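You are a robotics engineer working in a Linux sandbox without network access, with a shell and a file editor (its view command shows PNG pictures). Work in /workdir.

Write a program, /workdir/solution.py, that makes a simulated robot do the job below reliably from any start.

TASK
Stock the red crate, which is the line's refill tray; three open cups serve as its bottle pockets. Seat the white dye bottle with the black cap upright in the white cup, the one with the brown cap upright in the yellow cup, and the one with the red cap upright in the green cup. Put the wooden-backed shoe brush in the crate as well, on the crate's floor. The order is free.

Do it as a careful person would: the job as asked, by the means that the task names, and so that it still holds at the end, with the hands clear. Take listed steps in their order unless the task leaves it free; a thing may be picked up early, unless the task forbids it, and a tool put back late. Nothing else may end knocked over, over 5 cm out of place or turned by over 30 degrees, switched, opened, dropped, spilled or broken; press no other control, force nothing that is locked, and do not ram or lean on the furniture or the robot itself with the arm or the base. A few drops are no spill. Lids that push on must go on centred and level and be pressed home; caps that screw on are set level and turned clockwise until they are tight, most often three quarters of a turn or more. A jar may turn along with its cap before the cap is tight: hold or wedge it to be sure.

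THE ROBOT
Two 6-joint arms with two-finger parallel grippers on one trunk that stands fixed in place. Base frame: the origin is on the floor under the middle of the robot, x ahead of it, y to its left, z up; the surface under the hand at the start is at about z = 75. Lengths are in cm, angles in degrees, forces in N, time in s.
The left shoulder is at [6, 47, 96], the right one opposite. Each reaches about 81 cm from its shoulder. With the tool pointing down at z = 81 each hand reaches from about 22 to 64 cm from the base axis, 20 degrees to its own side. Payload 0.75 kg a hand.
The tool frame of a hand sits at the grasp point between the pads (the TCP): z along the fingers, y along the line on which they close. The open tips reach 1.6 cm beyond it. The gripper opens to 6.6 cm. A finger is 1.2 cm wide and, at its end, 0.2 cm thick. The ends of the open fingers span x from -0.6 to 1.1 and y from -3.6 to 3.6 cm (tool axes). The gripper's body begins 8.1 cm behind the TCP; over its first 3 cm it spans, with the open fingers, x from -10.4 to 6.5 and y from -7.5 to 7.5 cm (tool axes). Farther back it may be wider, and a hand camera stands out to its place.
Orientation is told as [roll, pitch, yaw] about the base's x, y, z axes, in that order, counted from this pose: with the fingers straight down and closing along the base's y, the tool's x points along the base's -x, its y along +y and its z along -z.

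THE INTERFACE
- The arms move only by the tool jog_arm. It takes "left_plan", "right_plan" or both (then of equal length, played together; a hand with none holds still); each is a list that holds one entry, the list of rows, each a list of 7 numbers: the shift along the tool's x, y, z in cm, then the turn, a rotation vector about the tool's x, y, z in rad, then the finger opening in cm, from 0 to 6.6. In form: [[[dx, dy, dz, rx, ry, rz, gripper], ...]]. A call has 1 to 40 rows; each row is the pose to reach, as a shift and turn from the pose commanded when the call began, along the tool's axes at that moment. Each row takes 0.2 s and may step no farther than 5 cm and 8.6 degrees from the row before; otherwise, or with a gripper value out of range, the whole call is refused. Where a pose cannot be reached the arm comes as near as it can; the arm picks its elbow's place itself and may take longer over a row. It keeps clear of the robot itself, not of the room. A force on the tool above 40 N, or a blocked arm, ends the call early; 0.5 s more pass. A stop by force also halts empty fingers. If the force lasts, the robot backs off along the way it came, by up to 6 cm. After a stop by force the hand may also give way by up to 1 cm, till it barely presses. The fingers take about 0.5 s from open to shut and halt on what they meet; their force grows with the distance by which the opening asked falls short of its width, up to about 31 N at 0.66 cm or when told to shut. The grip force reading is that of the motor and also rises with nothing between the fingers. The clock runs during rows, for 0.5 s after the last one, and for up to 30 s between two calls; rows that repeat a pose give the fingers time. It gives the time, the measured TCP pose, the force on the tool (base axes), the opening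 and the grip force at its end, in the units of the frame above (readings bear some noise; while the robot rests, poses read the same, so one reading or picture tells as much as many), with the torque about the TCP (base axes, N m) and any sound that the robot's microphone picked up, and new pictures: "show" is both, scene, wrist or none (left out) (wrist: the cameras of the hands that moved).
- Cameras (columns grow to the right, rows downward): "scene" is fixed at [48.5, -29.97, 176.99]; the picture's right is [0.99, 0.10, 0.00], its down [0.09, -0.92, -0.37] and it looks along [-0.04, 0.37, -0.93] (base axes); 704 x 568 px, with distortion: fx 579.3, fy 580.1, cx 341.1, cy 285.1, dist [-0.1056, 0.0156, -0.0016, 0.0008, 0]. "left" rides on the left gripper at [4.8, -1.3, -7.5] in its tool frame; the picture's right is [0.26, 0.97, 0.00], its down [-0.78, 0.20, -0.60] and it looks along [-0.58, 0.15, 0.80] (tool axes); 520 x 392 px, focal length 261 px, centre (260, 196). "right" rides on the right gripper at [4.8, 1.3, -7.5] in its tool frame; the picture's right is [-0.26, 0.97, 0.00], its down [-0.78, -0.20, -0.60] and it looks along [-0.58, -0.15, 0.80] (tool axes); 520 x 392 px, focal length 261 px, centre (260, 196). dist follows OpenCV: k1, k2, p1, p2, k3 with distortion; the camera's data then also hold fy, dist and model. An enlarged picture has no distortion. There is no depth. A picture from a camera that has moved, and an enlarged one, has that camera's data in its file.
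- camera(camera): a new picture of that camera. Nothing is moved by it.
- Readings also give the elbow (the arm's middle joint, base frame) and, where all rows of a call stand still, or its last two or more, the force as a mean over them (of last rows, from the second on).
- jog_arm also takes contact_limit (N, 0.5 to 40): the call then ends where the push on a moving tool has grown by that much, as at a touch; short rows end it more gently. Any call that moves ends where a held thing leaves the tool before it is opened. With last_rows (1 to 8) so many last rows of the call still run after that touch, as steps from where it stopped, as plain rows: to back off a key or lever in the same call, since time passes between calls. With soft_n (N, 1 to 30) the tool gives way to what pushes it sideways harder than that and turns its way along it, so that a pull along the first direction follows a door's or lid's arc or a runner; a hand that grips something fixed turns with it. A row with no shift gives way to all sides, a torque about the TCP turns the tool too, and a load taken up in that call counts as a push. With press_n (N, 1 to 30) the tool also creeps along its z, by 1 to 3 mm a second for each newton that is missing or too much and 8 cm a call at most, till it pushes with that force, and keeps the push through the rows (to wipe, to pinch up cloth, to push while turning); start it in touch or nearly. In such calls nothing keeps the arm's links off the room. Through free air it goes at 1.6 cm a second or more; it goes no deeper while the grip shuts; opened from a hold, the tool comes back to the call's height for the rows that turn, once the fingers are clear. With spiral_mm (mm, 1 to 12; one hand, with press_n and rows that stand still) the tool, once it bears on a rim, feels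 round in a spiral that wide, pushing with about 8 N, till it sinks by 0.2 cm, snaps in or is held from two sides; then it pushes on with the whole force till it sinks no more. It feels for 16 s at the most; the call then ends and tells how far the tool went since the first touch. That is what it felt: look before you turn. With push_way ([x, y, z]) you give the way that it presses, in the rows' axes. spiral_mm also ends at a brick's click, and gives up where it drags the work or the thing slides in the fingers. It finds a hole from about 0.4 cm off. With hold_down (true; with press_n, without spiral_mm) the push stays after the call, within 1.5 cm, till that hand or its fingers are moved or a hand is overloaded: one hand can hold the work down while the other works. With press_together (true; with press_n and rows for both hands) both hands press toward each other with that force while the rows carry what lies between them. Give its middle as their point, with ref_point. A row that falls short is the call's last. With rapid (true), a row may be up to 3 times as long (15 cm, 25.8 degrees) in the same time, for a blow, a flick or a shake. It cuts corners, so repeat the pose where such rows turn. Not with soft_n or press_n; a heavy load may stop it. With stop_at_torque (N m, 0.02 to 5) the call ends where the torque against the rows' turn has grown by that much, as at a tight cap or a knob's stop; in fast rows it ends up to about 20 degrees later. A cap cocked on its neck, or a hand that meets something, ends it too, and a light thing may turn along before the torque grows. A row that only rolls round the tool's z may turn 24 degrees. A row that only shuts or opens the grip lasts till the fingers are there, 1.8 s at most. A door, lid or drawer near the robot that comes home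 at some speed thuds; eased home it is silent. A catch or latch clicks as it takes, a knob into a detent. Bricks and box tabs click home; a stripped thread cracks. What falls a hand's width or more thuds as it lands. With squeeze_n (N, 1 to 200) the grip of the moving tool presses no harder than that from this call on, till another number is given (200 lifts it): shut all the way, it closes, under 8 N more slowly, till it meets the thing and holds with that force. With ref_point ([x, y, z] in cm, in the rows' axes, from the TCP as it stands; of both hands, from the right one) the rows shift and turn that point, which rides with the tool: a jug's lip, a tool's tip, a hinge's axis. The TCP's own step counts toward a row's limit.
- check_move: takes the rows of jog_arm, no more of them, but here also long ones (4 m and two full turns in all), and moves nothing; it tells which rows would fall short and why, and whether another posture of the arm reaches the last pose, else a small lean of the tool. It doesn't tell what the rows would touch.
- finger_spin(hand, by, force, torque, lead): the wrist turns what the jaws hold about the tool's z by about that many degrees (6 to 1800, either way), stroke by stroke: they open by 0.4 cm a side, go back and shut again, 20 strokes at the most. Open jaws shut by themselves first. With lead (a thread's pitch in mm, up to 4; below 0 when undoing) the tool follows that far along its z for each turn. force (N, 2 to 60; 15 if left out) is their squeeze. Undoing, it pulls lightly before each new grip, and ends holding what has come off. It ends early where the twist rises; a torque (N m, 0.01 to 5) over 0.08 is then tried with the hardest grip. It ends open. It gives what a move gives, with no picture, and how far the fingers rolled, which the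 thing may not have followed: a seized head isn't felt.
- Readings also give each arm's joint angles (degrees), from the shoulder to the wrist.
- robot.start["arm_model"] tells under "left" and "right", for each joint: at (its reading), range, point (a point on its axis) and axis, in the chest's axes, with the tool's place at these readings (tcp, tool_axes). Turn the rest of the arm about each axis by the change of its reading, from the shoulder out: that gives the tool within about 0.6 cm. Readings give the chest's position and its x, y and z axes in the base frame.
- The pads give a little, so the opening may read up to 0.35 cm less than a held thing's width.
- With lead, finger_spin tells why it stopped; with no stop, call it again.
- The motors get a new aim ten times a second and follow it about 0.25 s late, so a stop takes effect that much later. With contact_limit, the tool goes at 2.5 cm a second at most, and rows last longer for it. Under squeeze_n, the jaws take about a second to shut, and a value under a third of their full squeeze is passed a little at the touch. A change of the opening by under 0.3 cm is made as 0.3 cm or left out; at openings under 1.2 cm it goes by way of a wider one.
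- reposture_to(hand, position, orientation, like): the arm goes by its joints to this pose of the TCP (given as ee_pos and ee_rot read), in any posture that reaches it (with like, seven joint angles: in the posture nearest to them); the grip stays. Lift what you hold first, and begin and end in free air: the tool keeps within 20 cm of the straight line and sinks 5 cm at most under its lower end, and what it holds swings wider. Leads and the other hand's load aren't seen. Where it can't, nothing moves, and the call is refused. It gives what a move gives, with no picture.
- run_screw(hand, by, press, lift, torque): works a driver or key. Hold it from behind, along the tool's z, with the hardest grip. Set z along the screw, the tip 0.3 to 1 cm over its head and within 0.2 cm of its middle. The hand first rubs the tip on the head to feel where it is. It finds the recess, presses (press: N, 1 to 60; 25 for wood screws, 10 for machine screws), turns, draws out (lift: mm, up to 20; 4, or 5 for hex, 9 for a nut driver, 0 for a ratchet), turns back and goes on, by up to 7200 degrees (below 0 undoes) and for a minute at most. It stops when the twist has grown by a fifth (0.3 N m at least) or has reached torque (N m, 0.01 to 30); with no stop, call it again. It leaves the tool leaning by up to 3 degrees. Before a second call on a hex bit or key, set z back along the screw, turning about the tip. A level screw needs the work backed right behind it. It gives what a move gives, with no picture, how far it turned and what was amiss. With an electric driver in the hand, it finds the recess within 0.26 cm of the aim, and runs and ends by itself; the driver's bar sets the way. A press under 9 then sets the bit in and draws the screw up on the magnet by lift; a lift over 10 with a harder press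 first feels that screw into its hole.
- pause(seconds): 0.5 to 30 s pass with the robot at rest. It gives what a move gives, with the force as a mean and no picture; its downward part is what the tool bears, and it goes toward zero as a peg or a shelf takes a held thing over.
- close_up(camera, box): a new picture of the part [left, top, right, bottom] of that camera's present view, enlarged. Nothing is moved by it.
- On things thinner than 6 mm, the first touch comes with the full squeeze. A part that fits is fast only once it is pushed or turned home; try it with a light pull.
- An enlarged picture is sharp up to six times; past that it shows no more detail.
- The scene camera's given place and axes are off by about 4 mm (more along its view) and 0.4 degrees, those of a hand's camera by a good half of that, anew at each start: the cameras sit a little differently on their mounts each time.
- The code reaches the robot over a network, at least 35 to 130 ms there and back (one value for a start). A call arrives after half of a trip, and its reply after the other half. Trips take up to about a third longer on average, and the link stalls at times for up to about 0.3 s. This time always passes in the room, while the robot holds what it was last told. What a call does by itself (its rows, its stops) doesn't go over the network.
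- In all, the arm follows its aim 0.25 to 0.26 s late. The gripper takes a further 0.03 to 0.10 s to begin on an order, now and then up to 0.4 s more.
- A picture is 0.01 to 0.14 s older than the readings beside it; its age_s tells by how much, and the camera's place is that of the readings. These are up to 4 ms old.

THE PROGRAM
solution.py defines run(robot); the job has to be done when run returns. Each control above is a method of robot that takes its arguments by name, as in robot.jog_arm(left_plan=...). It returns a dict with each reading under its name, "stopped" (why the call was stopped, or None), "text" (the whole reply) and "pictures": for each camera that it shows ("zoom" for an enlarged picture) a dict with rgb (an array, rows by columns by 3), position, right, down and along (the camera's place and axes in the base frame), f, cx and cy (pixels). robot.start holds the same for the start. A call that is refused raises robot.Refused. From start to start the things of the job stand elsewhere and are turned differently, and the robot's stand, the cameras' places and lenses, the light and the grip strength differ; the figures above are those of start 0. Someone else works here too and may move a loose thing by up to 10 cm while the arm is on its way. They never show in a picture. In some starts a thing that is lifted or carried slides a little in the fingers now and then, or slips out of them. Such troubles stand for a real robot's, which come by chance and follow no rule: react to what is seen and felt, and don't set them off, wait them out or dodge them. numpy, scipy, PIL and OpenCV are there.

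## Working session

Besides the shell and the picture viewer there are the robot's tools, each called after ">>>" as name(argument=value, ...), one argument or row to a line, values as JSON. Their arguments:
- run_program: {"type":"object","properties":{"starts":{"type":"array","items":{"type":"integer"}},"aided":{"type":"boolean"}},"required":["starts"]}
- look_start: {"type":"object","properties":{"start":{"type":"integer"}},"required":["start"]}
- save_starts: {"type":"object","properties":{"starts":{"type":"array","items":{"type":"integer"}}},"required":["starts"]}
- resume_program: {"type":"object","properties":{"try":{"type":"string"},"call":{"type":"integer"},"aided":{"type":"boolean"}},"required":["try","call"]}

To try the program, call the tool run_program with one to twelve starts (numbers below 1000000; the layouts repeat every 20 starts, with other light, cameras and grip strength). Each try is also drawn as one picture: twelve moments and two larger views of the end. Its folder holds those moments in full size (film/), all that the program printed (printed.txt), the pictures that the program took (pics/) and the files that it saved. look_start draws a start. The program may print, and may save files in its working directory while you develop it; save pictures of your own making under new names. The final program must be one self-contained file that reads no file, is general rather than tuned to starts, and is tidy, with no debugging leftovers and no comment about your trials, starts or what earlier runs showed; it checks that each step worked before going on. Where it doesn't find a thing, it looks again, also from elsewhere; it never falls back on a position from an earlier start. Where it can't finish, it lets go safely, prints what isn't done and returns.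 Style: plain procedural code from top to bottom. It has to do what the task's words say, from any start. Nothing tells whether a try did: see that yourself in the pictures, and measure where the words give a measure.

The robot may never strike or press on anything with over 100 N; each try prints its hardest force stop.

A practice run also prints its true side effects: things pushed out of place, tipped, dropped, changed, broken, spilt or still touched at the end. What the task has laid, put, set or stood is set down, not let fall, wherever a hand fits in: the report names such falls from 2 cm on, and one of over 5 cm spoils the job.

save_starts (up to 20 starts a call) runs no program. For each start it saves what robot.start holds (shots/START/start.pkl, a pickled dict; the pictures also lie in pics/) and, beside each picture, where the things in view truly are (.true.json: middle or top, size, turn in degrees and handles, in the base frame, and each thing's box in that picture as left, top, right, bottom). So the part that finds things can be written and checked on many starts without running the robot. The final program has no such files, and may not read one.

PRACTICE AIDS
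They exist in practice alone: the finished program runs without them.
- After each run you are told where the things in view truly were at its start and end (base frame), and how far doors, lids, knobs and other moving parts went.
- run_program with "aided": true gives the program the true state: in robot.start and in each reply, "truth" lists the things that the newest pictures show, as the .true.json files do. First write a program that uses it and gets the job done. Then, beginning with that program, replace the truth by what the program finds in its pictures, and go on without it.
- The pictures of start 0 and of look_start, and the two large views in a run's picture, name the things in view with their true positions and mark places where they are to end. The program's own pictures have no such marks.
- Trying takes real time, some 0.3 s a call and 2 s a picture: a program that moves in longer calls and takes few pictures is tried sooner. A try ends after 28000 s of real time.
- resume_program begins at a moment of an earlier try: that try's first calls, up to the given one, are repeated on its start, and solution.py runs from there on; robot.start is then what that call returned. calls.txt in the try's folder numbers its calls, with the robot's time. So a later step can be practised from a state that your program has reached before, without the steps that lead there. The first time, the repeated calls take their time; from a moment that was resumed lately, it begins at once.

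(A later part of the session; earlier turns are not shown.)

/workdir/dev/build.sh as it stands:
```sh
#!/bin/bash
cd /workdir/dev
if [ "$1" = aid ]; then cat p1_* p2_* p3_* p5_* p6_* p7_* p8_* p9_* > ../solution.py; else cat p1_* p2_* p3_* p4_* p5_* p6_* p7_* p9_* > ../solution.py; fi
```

```bash
cd /workdir; sed -n 251,530p dev/p7_flow.py; cat dev/p9_debug.py
```

```text
def undisturbed(job):
    """Whether all that the scene camera can see past the arms is still where it was."""
    view, things = scene_view(job), job["things"]
    for name, pose in things.items():
        if len(outline(view, name, pose, screens_of(things, but=[name]))[0]) > 25:
            match, seen = settle(view, name, pose, things, LEVEL)
            if match < 0.3 or np.linalg.norm(seen[0] - pose[0]) > 2:
                debug("DISTURBED", name, round(match, 2), seen[0] - pose[0])
                return False
    return True


def steer(job, plan):
    """Bring the hand to a plan's grasp by its own camera.  Returns the thing's pose in the tool frame."""
    name, hand, tool = plan["name"], plan["hand"], plan["tool"]
    others = {n: pose for n, pose in job["things"].items() if n != name}
    pose = job["things"][name]
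    grasp = compose(inverse(pose), tool)
    above, near = approach(tool)
    if plan["hold"] == "cap":
        dip = turn("y", np.clip(angle_between(tool[1][:, 2], -UP) - 35, 0, 12))
        above, near = ((position, axes @ dip) for position, axes in (above, near))
    job["grip"][hand] = HOLDS[plan["hold"]][0]
    if not travel(job, hand, above) or not (job["misses"][name] % 3 == 2 or undisturbed(job)):
        return None
    if go_straight(job, hand, near, 2.5):
        return None
    for look, back in enumerate((3.0, 0.2, 0, 0, 0, 0, 0, 0)):
        view, now = hand_view(job, hand)
        pose, match = sight(view, name, pose, others, 60 if look == 0 else 24)
        goal = compose(pose, grasp)
        error = to_local(now, goal[0])
        debug("take", name, back, "match", round(match, 2), "error", error, pose=(name, pose), view=view)
        if match < 0.4 or np.linalg.norm(goal[0] - tool[0]) > 4:
            return None
        if look > 1 and np.all(np.abs(error) < np.array([0.22, 0.3, 0.28]) + 0.08 * max(look - 4, 0)):
            return compose(inverse(now), pose)
        turning = (look < 2,) * 3
        if plan["hold"] == "cap":
            goal, turning = (goal[0], tool[1]), (look == 0, 0, look == 0)
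        if correct(job, hand, backed(goal, back), turning=turning):
            return None
    return None


def grips(job, hand):
    """Whether the shut fingers still have something between them."""
    return job["grip"][hand] == 0 and opening_of(job, hand) > 1.8


def take(job, plan):
    """Grip a thing and lift it clear of the crate.  Returns its pose in the tool frame, or None."""
    name, hand, hold = plan["name"], plan["hand"], plan["hold"]
    opening, squeeze, (narrowest, widest) = HOLDS[hold]
    held = steer(job, plan)
    if held is None:
        return None
    job["set down"].discard(name)
    width = set_grip(job, hand, 0.0, squeeze)
    debug("width", width)
    if not narrowest < width < widest:
        set_grip(job, hand, opening)
        return None
    now = tool_pose(job, hand)
    rise = lifted(plan["tool"], job["things"][name], name, hold)[0][2] - plan["tool"][0][2]
    top = raised((now[0], job["command"][hand][1]), rise + (1.5 if hold == "across" else SAG))
    go_straight(job, hand, top, 0.9 if hold == "hinge" else 1.5)
    if hold == "hinge" and grips(job, hand):
        set_grip(job, hand, 0.0)
    if not grips(job, hand):
        return None
    view, now = hand_view(job, hand)
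    poses = [compose(now, held)]
    if hold == "hinge":
        axis, pivot = poses[0][1][:, 2], handle(name, poses[0])
        upright = UP - (UP @ now[1][:, 1]) * now[1][:, 1]
        swing = turn_vector(turn_onto(axis, upright))
        poses = [swung(poses[0], turn_by(swing * share), pivot) for share in (0.85, 1.0, 0.7, 0.55, 0.35, 0.0)]
    pose, match = max((sight(view, name, pose, {}, 20) for pose in poses), key=lambda seen: seen[1])
    debug("lifted", name, "match", round(match, 2), "w", opening_of(job, hand), "slid", to_local(now, handle(name, pose)) - handle(name, held), "tilt", round(angle_between(pose[1][:, 2], UP)), pose=(name, pose), view=view)
    return compose(inverse(now), pose if match > 0.4 else poses[0])


def rake(job, plan):
    """Hook the shut fingertips over the brush's edge and draw it aside."""
    hand, stroke = plan["hand"], plan["spot"][0] - job["things"][plan["name"]][0]
    if steer(job, plan):
        down = raised(job["command"][hand], -RAKE_HOVER - 1.2)
        end = down[0] + stroke, down[1]
        follow(job, hand, line(job["command"][hand], down, 0.5) + line(down, end, 0.6) + line(end, raised(end, 2), 1))


def levelled(hand, tool, axis):
    """Tool axes that bring a held bottle's axis upright by the wrist's pitch and roll alone."""
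    across = turn("z", bearing_of(hand, tool[0]))[:, 1]
    wanted = turn_vector(turn_onto(axis, UP))
    pitch, roll, _ = np.linalg.lstsq(np.c_[across, tool[1][:, 2], axis], wanted, rcond=0.05)[0]
    return turn_by(pitch * across) @ turn_by(roll * tool[1][:, 2]) @ tool[1]


def post_watcher(job, plan):
    """Bring the free hand's camera to look at a plan's spot.  Returns the camera's true pose, or None."""
    name, hand, tool, spot = plan["name"], plan["hand"], plan["tool"], plan["spot"]
    down = holding_pose(hand, name, compose(inverse(tool), job["things"][name]), spot)
    poses = [raised(spot, height) for height in (12, 3)]
    holder = [raised(down, 12), raised(down, 3), tool, approach(tool)[0]]
    for post in watch_posts(job, OTHER[hand], name, poses, holder)[:40:8]:
        if travel(job, OTHER[hand], post):
            things, match, view = register(hand_view(job, OTHER[hand])[0], job["things"])
            debug("register", {n: round(m, 2) for n, m in match.items()}, view=view, things=things)
            if sum(match.values()) > 2.0:
                job["things"] = things
                return view["pose"]
    return None


def put(job, plan, held, camera):
    """Carry the held thing to its place and lower it there under the other hand's eye."""
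    name, hand, spot, things = plan["name"], plan["hand"], plan["spot"], job["things"]
    over = lifted(holding_pose(hand, name, held, spot), spot, name, plan["hold"])
    if not travel(job, hand, raised(over, 1), name, held):
        return False
    mouth = height_of(CUP_FOR[name]) - CUP_FLOOR if name in CUP_FOR else CRATE_HEIGHT - CRATE_FLOOR
    wanted, slack = np.inf, 0.3 if name in CUP_FOR else 0.45
    for look in range(14):
        view, now = hand_view(job, OTHER[hand])[0], tool_pose(job, hand)
        expected = compose(now, held)
        seen, match = track({**view, "pose": camera}, {**things, name: expected}, name, sure=wanted < mouth)
        pose = seen[name] if match[name] > 0.4 else expected
        held = compose(inverse(now), pose)
        target = raised(seen[CUP_FOR[name]], CUP_FLOOR) if name in CUP_FOR else spot
        pivot, aimed = (pose[0], target[0]) if name in CUP_FOR else (handle(name, pose), handle(name, target))
        height, offset = pivot[2] - aimed[2], np.linalg.norm(flat(aimed - pivot))
        axes = levelled(hand, now, pose[1][:, 2]) if name in CUP_FOR else target[1] @ pose[1].T @ now[1]
        askew = np.degrees(np.linalg.norm(turn_vector(attainable(job, hand, (now[0], axes)) @ now[1].T)))
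        debug("put", name, [round(m, 2) for n, m in match.items()], "error", aimed - pivot, "askew", round(askew, 1), "w", opening_of(job, hand), pose=(name, pose), view={**view, "pose": camera}, things=seen, target=target)
        if not grips(job, hand) or (look == 0 and match.get(CUP_FOR.get(name), 1) < 0.25):
            return False
        if height < 0.35 or (wanted < 0 and height < 1.0):
            set_grip(job, hand, OPEN)
            return True
        if height < mouth - 0.7:
            wanted = 2.0 if height > 3 and name not in CUP_FOR else -0.7
        elif wanted < mouth:
            wanted = mouth + 3.0
        elif look > 0 and height < mouth + 3 and offset < slack + 0.02 * look and askew < 3 + 0.3 * look:
            wanted = mouth - 2.0
        else:
            wanted = max(min(height - 1.0, mouth + 2.2), mouth + 0.9)
        if wanted < mouth and name in CUP_FOR:
            axes = now[1]
        goal = aimed + wanted * UP
        axes = attainable(job, hand, (goal + now[0] - pivot, axes))
        if correct(job, hand, (goal - axes @ to_local(now, pivot), axes), 1.0):
            return False
    return False


def set_down(job, hand, name, held, spot):
    """Set the held thing down on a bare spot, going by the arm's readings."""
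    now, tool = tool_pose(job, hand), holding_pose(hand, name, held, spot)
    rise = lifted(now, compose(now, held), name, "body")[0][2] - now[0][2]
    if rise > 1 and go_straight(job, hand, raised(job["command"][hand], rise + 1)):
        return False
    if not travel(job, hand, raised(lifted(tool, spot, name, "body"), 1), name, held):
        return False
    for height in (5.0, 1.5, -0.8):
        if not grips(job, hand) or correct(job, hand, raised(tool, height), 1.0, turning=(height > 1,) * 3):
            return False
        debug("set down", name, height, tool_pose(job, hand)[0] - tool[0])
    set_grip(job, hand, AJAR if opening_of(job, hand) < 4 else OPEN)
    return True


def let_go(job, plan, held):
    """Leave a thing that is still in the hand on the first spot that will take it."""
    name, hand, hold = plan["name"], plan["hand"], plan["hold"]
    pose = compose(tool_pose(job, hand), held)
    spots = [] if plan["final"] else [plan["spot"] or handy_spot(job, hand, name, hold, held, pose)]
    spots += [job["things"][name]] if hold != "hinge" else []
    for spot in itertools.chain(spots, itertools.islice(spare_spots(job, hand, name, hold, held, pose), 0, 30, 6)):
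        debug("let go", name, spot and spot[0])
        if not grips(job, hand) or (spot and set_down(job, hand, name, held, spot)):
            return
    lowest = to_world(compose(tool_pose(job, hand), held), THING_POINTS[name])[:, 2].min()
    go_straight(job, hand, raised(job["command"][hand], TABLE - lowest - 1), 0.5, contact_limit=20)


def carry_out(job, plan):
    """Make one move.  The hand ends empty and open; the next survey tells what came of it."""
    name, hand = plan["name"], plan["hand"]
    debug("plan", name, plan["hold"], round(plan["cost"], 2), hand, to_polar(hand, plan["tool"]), plan["spot"] and (plan["spot"][0], round(heading(plan["spot"][1][:, 0]))))
    camera, held = post_watcher(job, plan) if plan["final"] else None, None
    if plan["hold"] == "rake":
        rake(job, plan)
    elif camera or not plan["final"]:
        held = take(job, plan)
    if held and plan["final"] and put(job, plan, held, camera):
        job["set down"].add(name)
    elif held and grips(job, hand):
        let_go(job, plan, held)
    if job["grip"][hand] == 0:
        set_grip(job, hand, HOLDS[plan["hold"]][0])
    job["tries"][name] += 1
    job["misses"][name] += 1
    park(job, hand)
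    park(job, OTHER[hand])


# ---------------------------------------------------------------- the job

def survey(job):
    """Find all things anew: in the scene picture, and where it doesn't show one, with the hands."""
    known, found = job["things"], {}
    for _ in range(2):
        view = scene_view(job)
        found.update(find_things(view, [name for name in SHAPE if name not in found], {**known, **found}))
        if len(found) == len(SHAPE):
            break
    job["room"] = table_top(view)[1]
    job["things"] = {**known, **found}
    for hand, bearing in (("left", -35), ("left", 0), ("right", 35), ("right", 0)):
        missing = [name for name in SHAPE if name not in found and (name in LOOSE or name not in known)]
        if missing:
            debug("MISSING", missing)
            park(job, OTHER[hand])
            if travel(job, hand, (SHOULDER[hand] + turn("z", bearing) @ [33.0, 0, 14], aim(bearing, 0))):
                view = hand_view(job, hand)[0]
                if "crate" in job["things"]:
                    _, match, placed = register(view, job["things"])
                    view = placed if match["crate"] > 0.5 else view
                found.update(find_things(view, missing, job["things"]))
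                job["things"].update(found)
    job["things"] = {name: pose for name, pose in job["things"].items() if name in found or name not in LOOSE}
    for name in set(LOOSE) & set(found) & set(known):
        if np.linalg.norm(handle(name, found[name]) - handle(name, known[name])) > 3:
            job["misses"][name] = 0
    for hand in HANDS:
        park(job, hand)


def in_place(job, name):
    """Whether a thing was set down by the hand and is now seen where it belongs."""
    things = job["things"]
    if name not in things or name not in job["set down"]:
        return False
    pose = things[name]
    if name in CUP_FOR:
        return stands(pose) and cup_round(things, pose[0]) == CUP_FOR[name]
    ends = handle(name, pose) + np.outer((-7, 7), pose[1][:, 0])
    return all(in_crate(things, end) and end[2] < TABLE + CRATE_FLOOR + 3.5 for end in ends)


def run(robot):
    job = {"robot": robot, "reading": robot.start, "grip": dict.fromkeys(HANDS, OPEN), "things": {},
           "set down": set(), "tries": dict.fromkeys(LOOSE, 0), "misses": dict.fromkeys(LOOSE, 0)}
    views = {hand: make_view(robot.start["pictures"][hand]) for hand in HANDS}
    job["command"] = {hand: tool_pose(job, hand) for hand in HANDS}
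    job["mount"] = {hand: compose(inverse(tool_pose(job, hand)), views[hand]["pose"]) for hand in HANDS}
    job["lens"] = views["left"]
    for hand in HANDS:
        park(job, hand)
    moves, stalls = 0, 0
    while True:
        survey(job)
        todo = [name for name in LOOSE if not in_place(job, name)]
        if not todo or moves == 24 or stalls == 2:
            break
        plan = choose_plan(job, todo)
        if plan:
            carry_out(job, plan)
        moves, stalls = moves + 1, 0 if plan else stalls + 1
    for name in todo:
        print(f"Not done: the {name} is not in the {CUP_FOR.get(name, 'crate')}"
              + ("." if name in job["things"] else " and can't be found."))
    if not todo:
        print("Done: the three bottles stand in their cups and the brush lies in the crate.")

import pickle, time, traceback
np.set_printoptions(precision=2, suppress=True, linewidth=200)
NAMES={'black dye bottle':'black bottle','brown dye bottle':'brown bottle','red dye bottle':'red bottle','shoe brush':'brush','reject crate':'crate','mixing cup':'white cup','batch cup':'yellow cup','used glue cup':'green cup'}
def true_things(tr):
    T={t['name']:t for t in tr}; out={}
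    for n,m in NAMES.items():
        if n not in T: continue
        t=T[n]; c=np.array(t['centre'],float)
        if 'bottle' in n:
            ax=unit(np.array(T[n+' cap']['centre'])-c) if n+' cap' in T and t['tilt']>0 else (UP if t['tilt']<45 else turn('z',t['yaw']+90)[:,0])
            out[m]=(c-7.4*ax,turn_onto(UP,ax))
        else:
            R=turn('z',t['yaw'])@turn('x',t['tilt'] if t['tilt']>20 else 0); out[m]=(c-R[:,2]*t['size'][2]/2,R)
    for n,m in {'mix cup':'white cup','mixed cup':'yellow cup','dirty cup':'green cup'}.items():
        if n in T and m not in out: out[m]=(np.array(T[n]['top'])-0.4*UP,np.eye(3))
    return out
DBG = {"calls": [], "views": [], "n": 0, "truth": None, "clock": 0}
class Spy:
    def __init__(s, robot): s.r = robot; s.start = robot.start; s.Refused = robot.Refused; DBG["calls"].append(("start", {}, robot.start))
    def resumed(s):
        if s.start.get("clock") != 0:
            s.start = {**s.r.pause(seconds=0.5), "pictures": {h: s.r.camera(camera=h)["pictures"][h] for h in HANDS}}
            DBG["calls"][0] = ("start", {}, s.start); DBG["resumed"] = True
        return s
    def __getattr__(s, k):
        def f(**kw):
            r = getattr(s.r, k)(**kw); DBG["n"] += 1
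            DBG["calls"].append((k, kw, r)); DBG["clock"] = r.get("clock", DBG["clock"])
            if r.get("truth") and r.get("pictures"): DBG["truth"] = r["truth"]
            if r.get("stopped"): debug("STOP", r["stopped"][:110])
            if "out of reach" in r.get("text", ""): debug("SHORT", re.search("out of reach.*", r["text"]).group()[45:170])
            for key in r:
                if "sound" in key or "heard" in key: debug("SOUND", key, r[key])
            return r
        return f
def debug(*a, pose=None, view=None, things=None, target=None):
    extra = ""
    if pose and DBG["truth"]:
        T = true_things(DBG["truth"])
        if pose[0] in T:
            t = T[pose[0]]
            extra = f" | off {(pose[1][0] - t[0] if pose[0] != 'brush' else handle('brush', pose[1]) - handle('brush', t)).round(1)} ax {np.degrees(np.cross(t[1][:, 2], pose[1][1][:, 2])[:2]).round(1)}"
    if view is not None:
        DBG["views"].append({"n": DBG["n"], "tag": a[0], "pose": view["pose"], "screens": view["screens"], "things": things or dict([pose]), "name": pose[0] if pose else None})
        extra += f" v{len(DBG['views']) - 1}"
    DBG["out"].write(f"{DBG['n']} {DBG['clock']:.0f}s " + " ".join(str(x) for x in a).replace("np.float64", "") + extra + "\n"); DBG["out"].flush()
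_in_place = in_place
def in_place(job, name):
    if DBG.pop("resumed", None): job["set down"] |= set(LOOSE)
    return _in_place(job, name)
_run = run
def run(robot):
    DBG["out"] = open("out.txt", "w")
    try: _run(Spy(robot).resumed())
    finally:
        DBG["out"].close(); DBG.pop("out"); pickle.dump(DBG, open("log.pkl", "wb"))
```

```bash
cd /workdir; dev/build.sh; sed -n 95,104p runs/010_start7/calls.txt | cut -c1-160; echo; sed -n 15,26p runs/013_start9/calls.txt | cut -c1-160; head -30 runs/013_start9/out.txt | cut -c1-200
```

```text
95 166.5 s jog_arm
96 167.5 s jog_arm
97 169.8 s jog_arm
98 174.0 s jog_arm
99 179.5 s jog_arm
100 179.6 s camera
101 180.5 s camera

15 30.5 s camera
16 32.2 s jog_arm
17 35.5 s jog_arm
18 36.9 s jog_arm
19 38.8 s jog_arm
20 43.8 s jog_arm
21 49.8 s jog_arm
22 49.8 s camera
23 51.7 s camera
24 55.3 s jog_arm
25 55.3 s camera
26 57.9 s jog_arm
0 0s travel left [ 24.13  55.45 110.  ] (0, 0)
1 4s travel right [ 24.13 -55.45 110.  ] (0, 0)
3 10s found crate 0.85 | off [-0.41 -0.61 -0.  ] ax [-0.  0.]
3 10s found white cup 0.97 | off [-0.47 -0.38  0.  ] ax [ 0. -0.]
3 10s found yellow cup 0.96 | off [-0.46 -0.49 -0.  ] ax [0. 0.]
3 10s found green cup 0.66 | off [-0.52 -0.34  0.  ] ax [ 0. -0.]
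3 10s found red bottle 1.0 stands | off [-0.54 -0.37 -0.  ] ax [-0.  0.]
3 10s found black bottle 0.93 stands | off [-0.42 -0.38 -0.  ] ax [0. 0.]
3 10s found brown bottle 0.91 stands | off [-0.41 -0.41 -0.  ] ax [0. 0.]
3 10s found brush 1.0 | off [-0.48 -0.47 -0.  ] ax [ 0. -0.]
3 10s plan brush back -1.56 right [ 40.8   52.86  78.6   -4.54  -3.92 -40.73] (array([38.58,  6.39, 75.4 ]), 90)
3 10s travel left [ 26.07  10.29 111.13] (0, 0)
5 19s register {'crate': 0.85, 'white cup': 0.97, 'yellow cup': 0.95, 'green cup': 1.0} v0
5 19s travel right [ 45.29 -12.46  99.  ] (0, 0)
9 26s take brush 3.0 match 1.0 error [0.18 0.45 7.88] | off [-0.24  0.43  0.01] ax [ 0.7 -0.9] v1
11 28s take brush 0.2 match 1.0 error [-0.13 -0.11  2.84] | off [-0.22  0.32  0.1 ] ax [ 1.3 -1.1] v2
13 29s take brush 0 match 0.95 error [-0.04 -0.48  0.28] | off [-0.25  0.22  0.13] ax [ 1.7 -1.1] v3
15 30s take brush 0 match 0.95 error [ 0.01  0.03 -0.17] | off [-0.24  0.23  0.18] ax [ 1.8 -1. ] v4
16 32s width 5.11
17 36s STOP stopped in row 11 (right hand): the held thing left the tool; the commanded pose is now the measured one
19 39s travel right [ 24.13 -55.45 110.  ] (0, 0)
20 44s travel left [ 24.13  55.45 110.  ] (0, 0)
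22 50s found crate 0.85 | off [-0.42 -0.6  -0.  ] ax [-0.  0.]
22 50s found white cup 0.97 | off [-0.47 -0.38  0.  ] ax [0. 0.]
22 50s found yellow cup 0.99 | off [-0.46 -0.48 -0.  ] ax [0. 0.]
22 50s found green cup 0.66 | off [-0.52 -0.34  0.  ] ax [ 0. -0.]
22 50s found red bottle 1.0 stands | off [-0.54 -0.37 -0.  ] ax [-0.  0.]
22 50s found black bottle 0.91 stands | off [-0.42 -0.38 -0.  ] ax [0. 0.]
22 50s found brown bottle 0.91 stands | off [-0.41 -0.4  -0.  ] ax [0. 0.]
22 50s found brush 0.43 | off [-0.92 -0.11 -0.7 ] ax [-56.5  -3. ]
```

>>> resume_program(
  try="010_start7",
  call=101,
  aided=true,
)

```text
start 7: the program ran to its end; ended at 411 s after 120 calls; force stops 0; side effects: none; picture: runs/017_start7/film.png
truly, at the start (base frame, cm): black dye bottle middle [41.0, 21.0, 82.4], turned -90.0 degrees; mix cup top [55.0, 6.0, 75.8], turned -90.0 degrees; brown dye bottle middle [54.0, 21.0, 82.4], turned -90.0 degrees; mixed cup top [55.0, -5.0, 75.8], turned -90.0 degrees; red dye bottle middle [38.0, -31.0, 82.4], turned -90.0 degrees; dirty cup top [55.0, -16.0, 75.8], turned -90.0 degrees; shoe brush middle [55.0, -32.0, 76.9], turned 0.0 degrees; reject crate middle [49.0, -5.0, 80.0], turned -90.0 degrees; black dye bottle cap middle [41.0, 21.0, 89.2], turned -90.0 degrees; red dye bottle cap middle [38.0, -31.0, 89.2], turned -90.0 degrees; brown dye bottle cap middle [54.0, 21.0, 89.2], turned -90.0 degrees; mixing cup middle [55.0, 6.0, 79.9], turned -90.0 degrees; batch cup middle [55.0, -5.0, 79.9], turned -90.0 degrees; used glue cup middle [55.0, -16.0, 79.4], turned -90.0 degrees
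truly, at the end (base frame, cm): black dye bottle middle [55.6, 6.1, 83.2], turned -97.0 degrees; brown dye bottle middle [55.4, -4.6, 83.2], turned -39.0 degrees; red dye bottle middle [55.0, -15.6, 83.2], turned -82.0 degrees; shoe brush middle [43.1, -12.2, 77.3], turned 90.0 degrees; reject crate middle [49.0, -5.1, 80.0], turned -90.0 degrees; outsole middle [45.4, -58.0, 78.6], turned -86.0 degrees; outsole middle [45.4, -57.0, 77.3], turned -90.0 degrees; pattern board middle [51.0, -61.0, 75.8], turned -88.0 degrees
Done: the three bottles stand in their cups and the brush lies in the crate.
```

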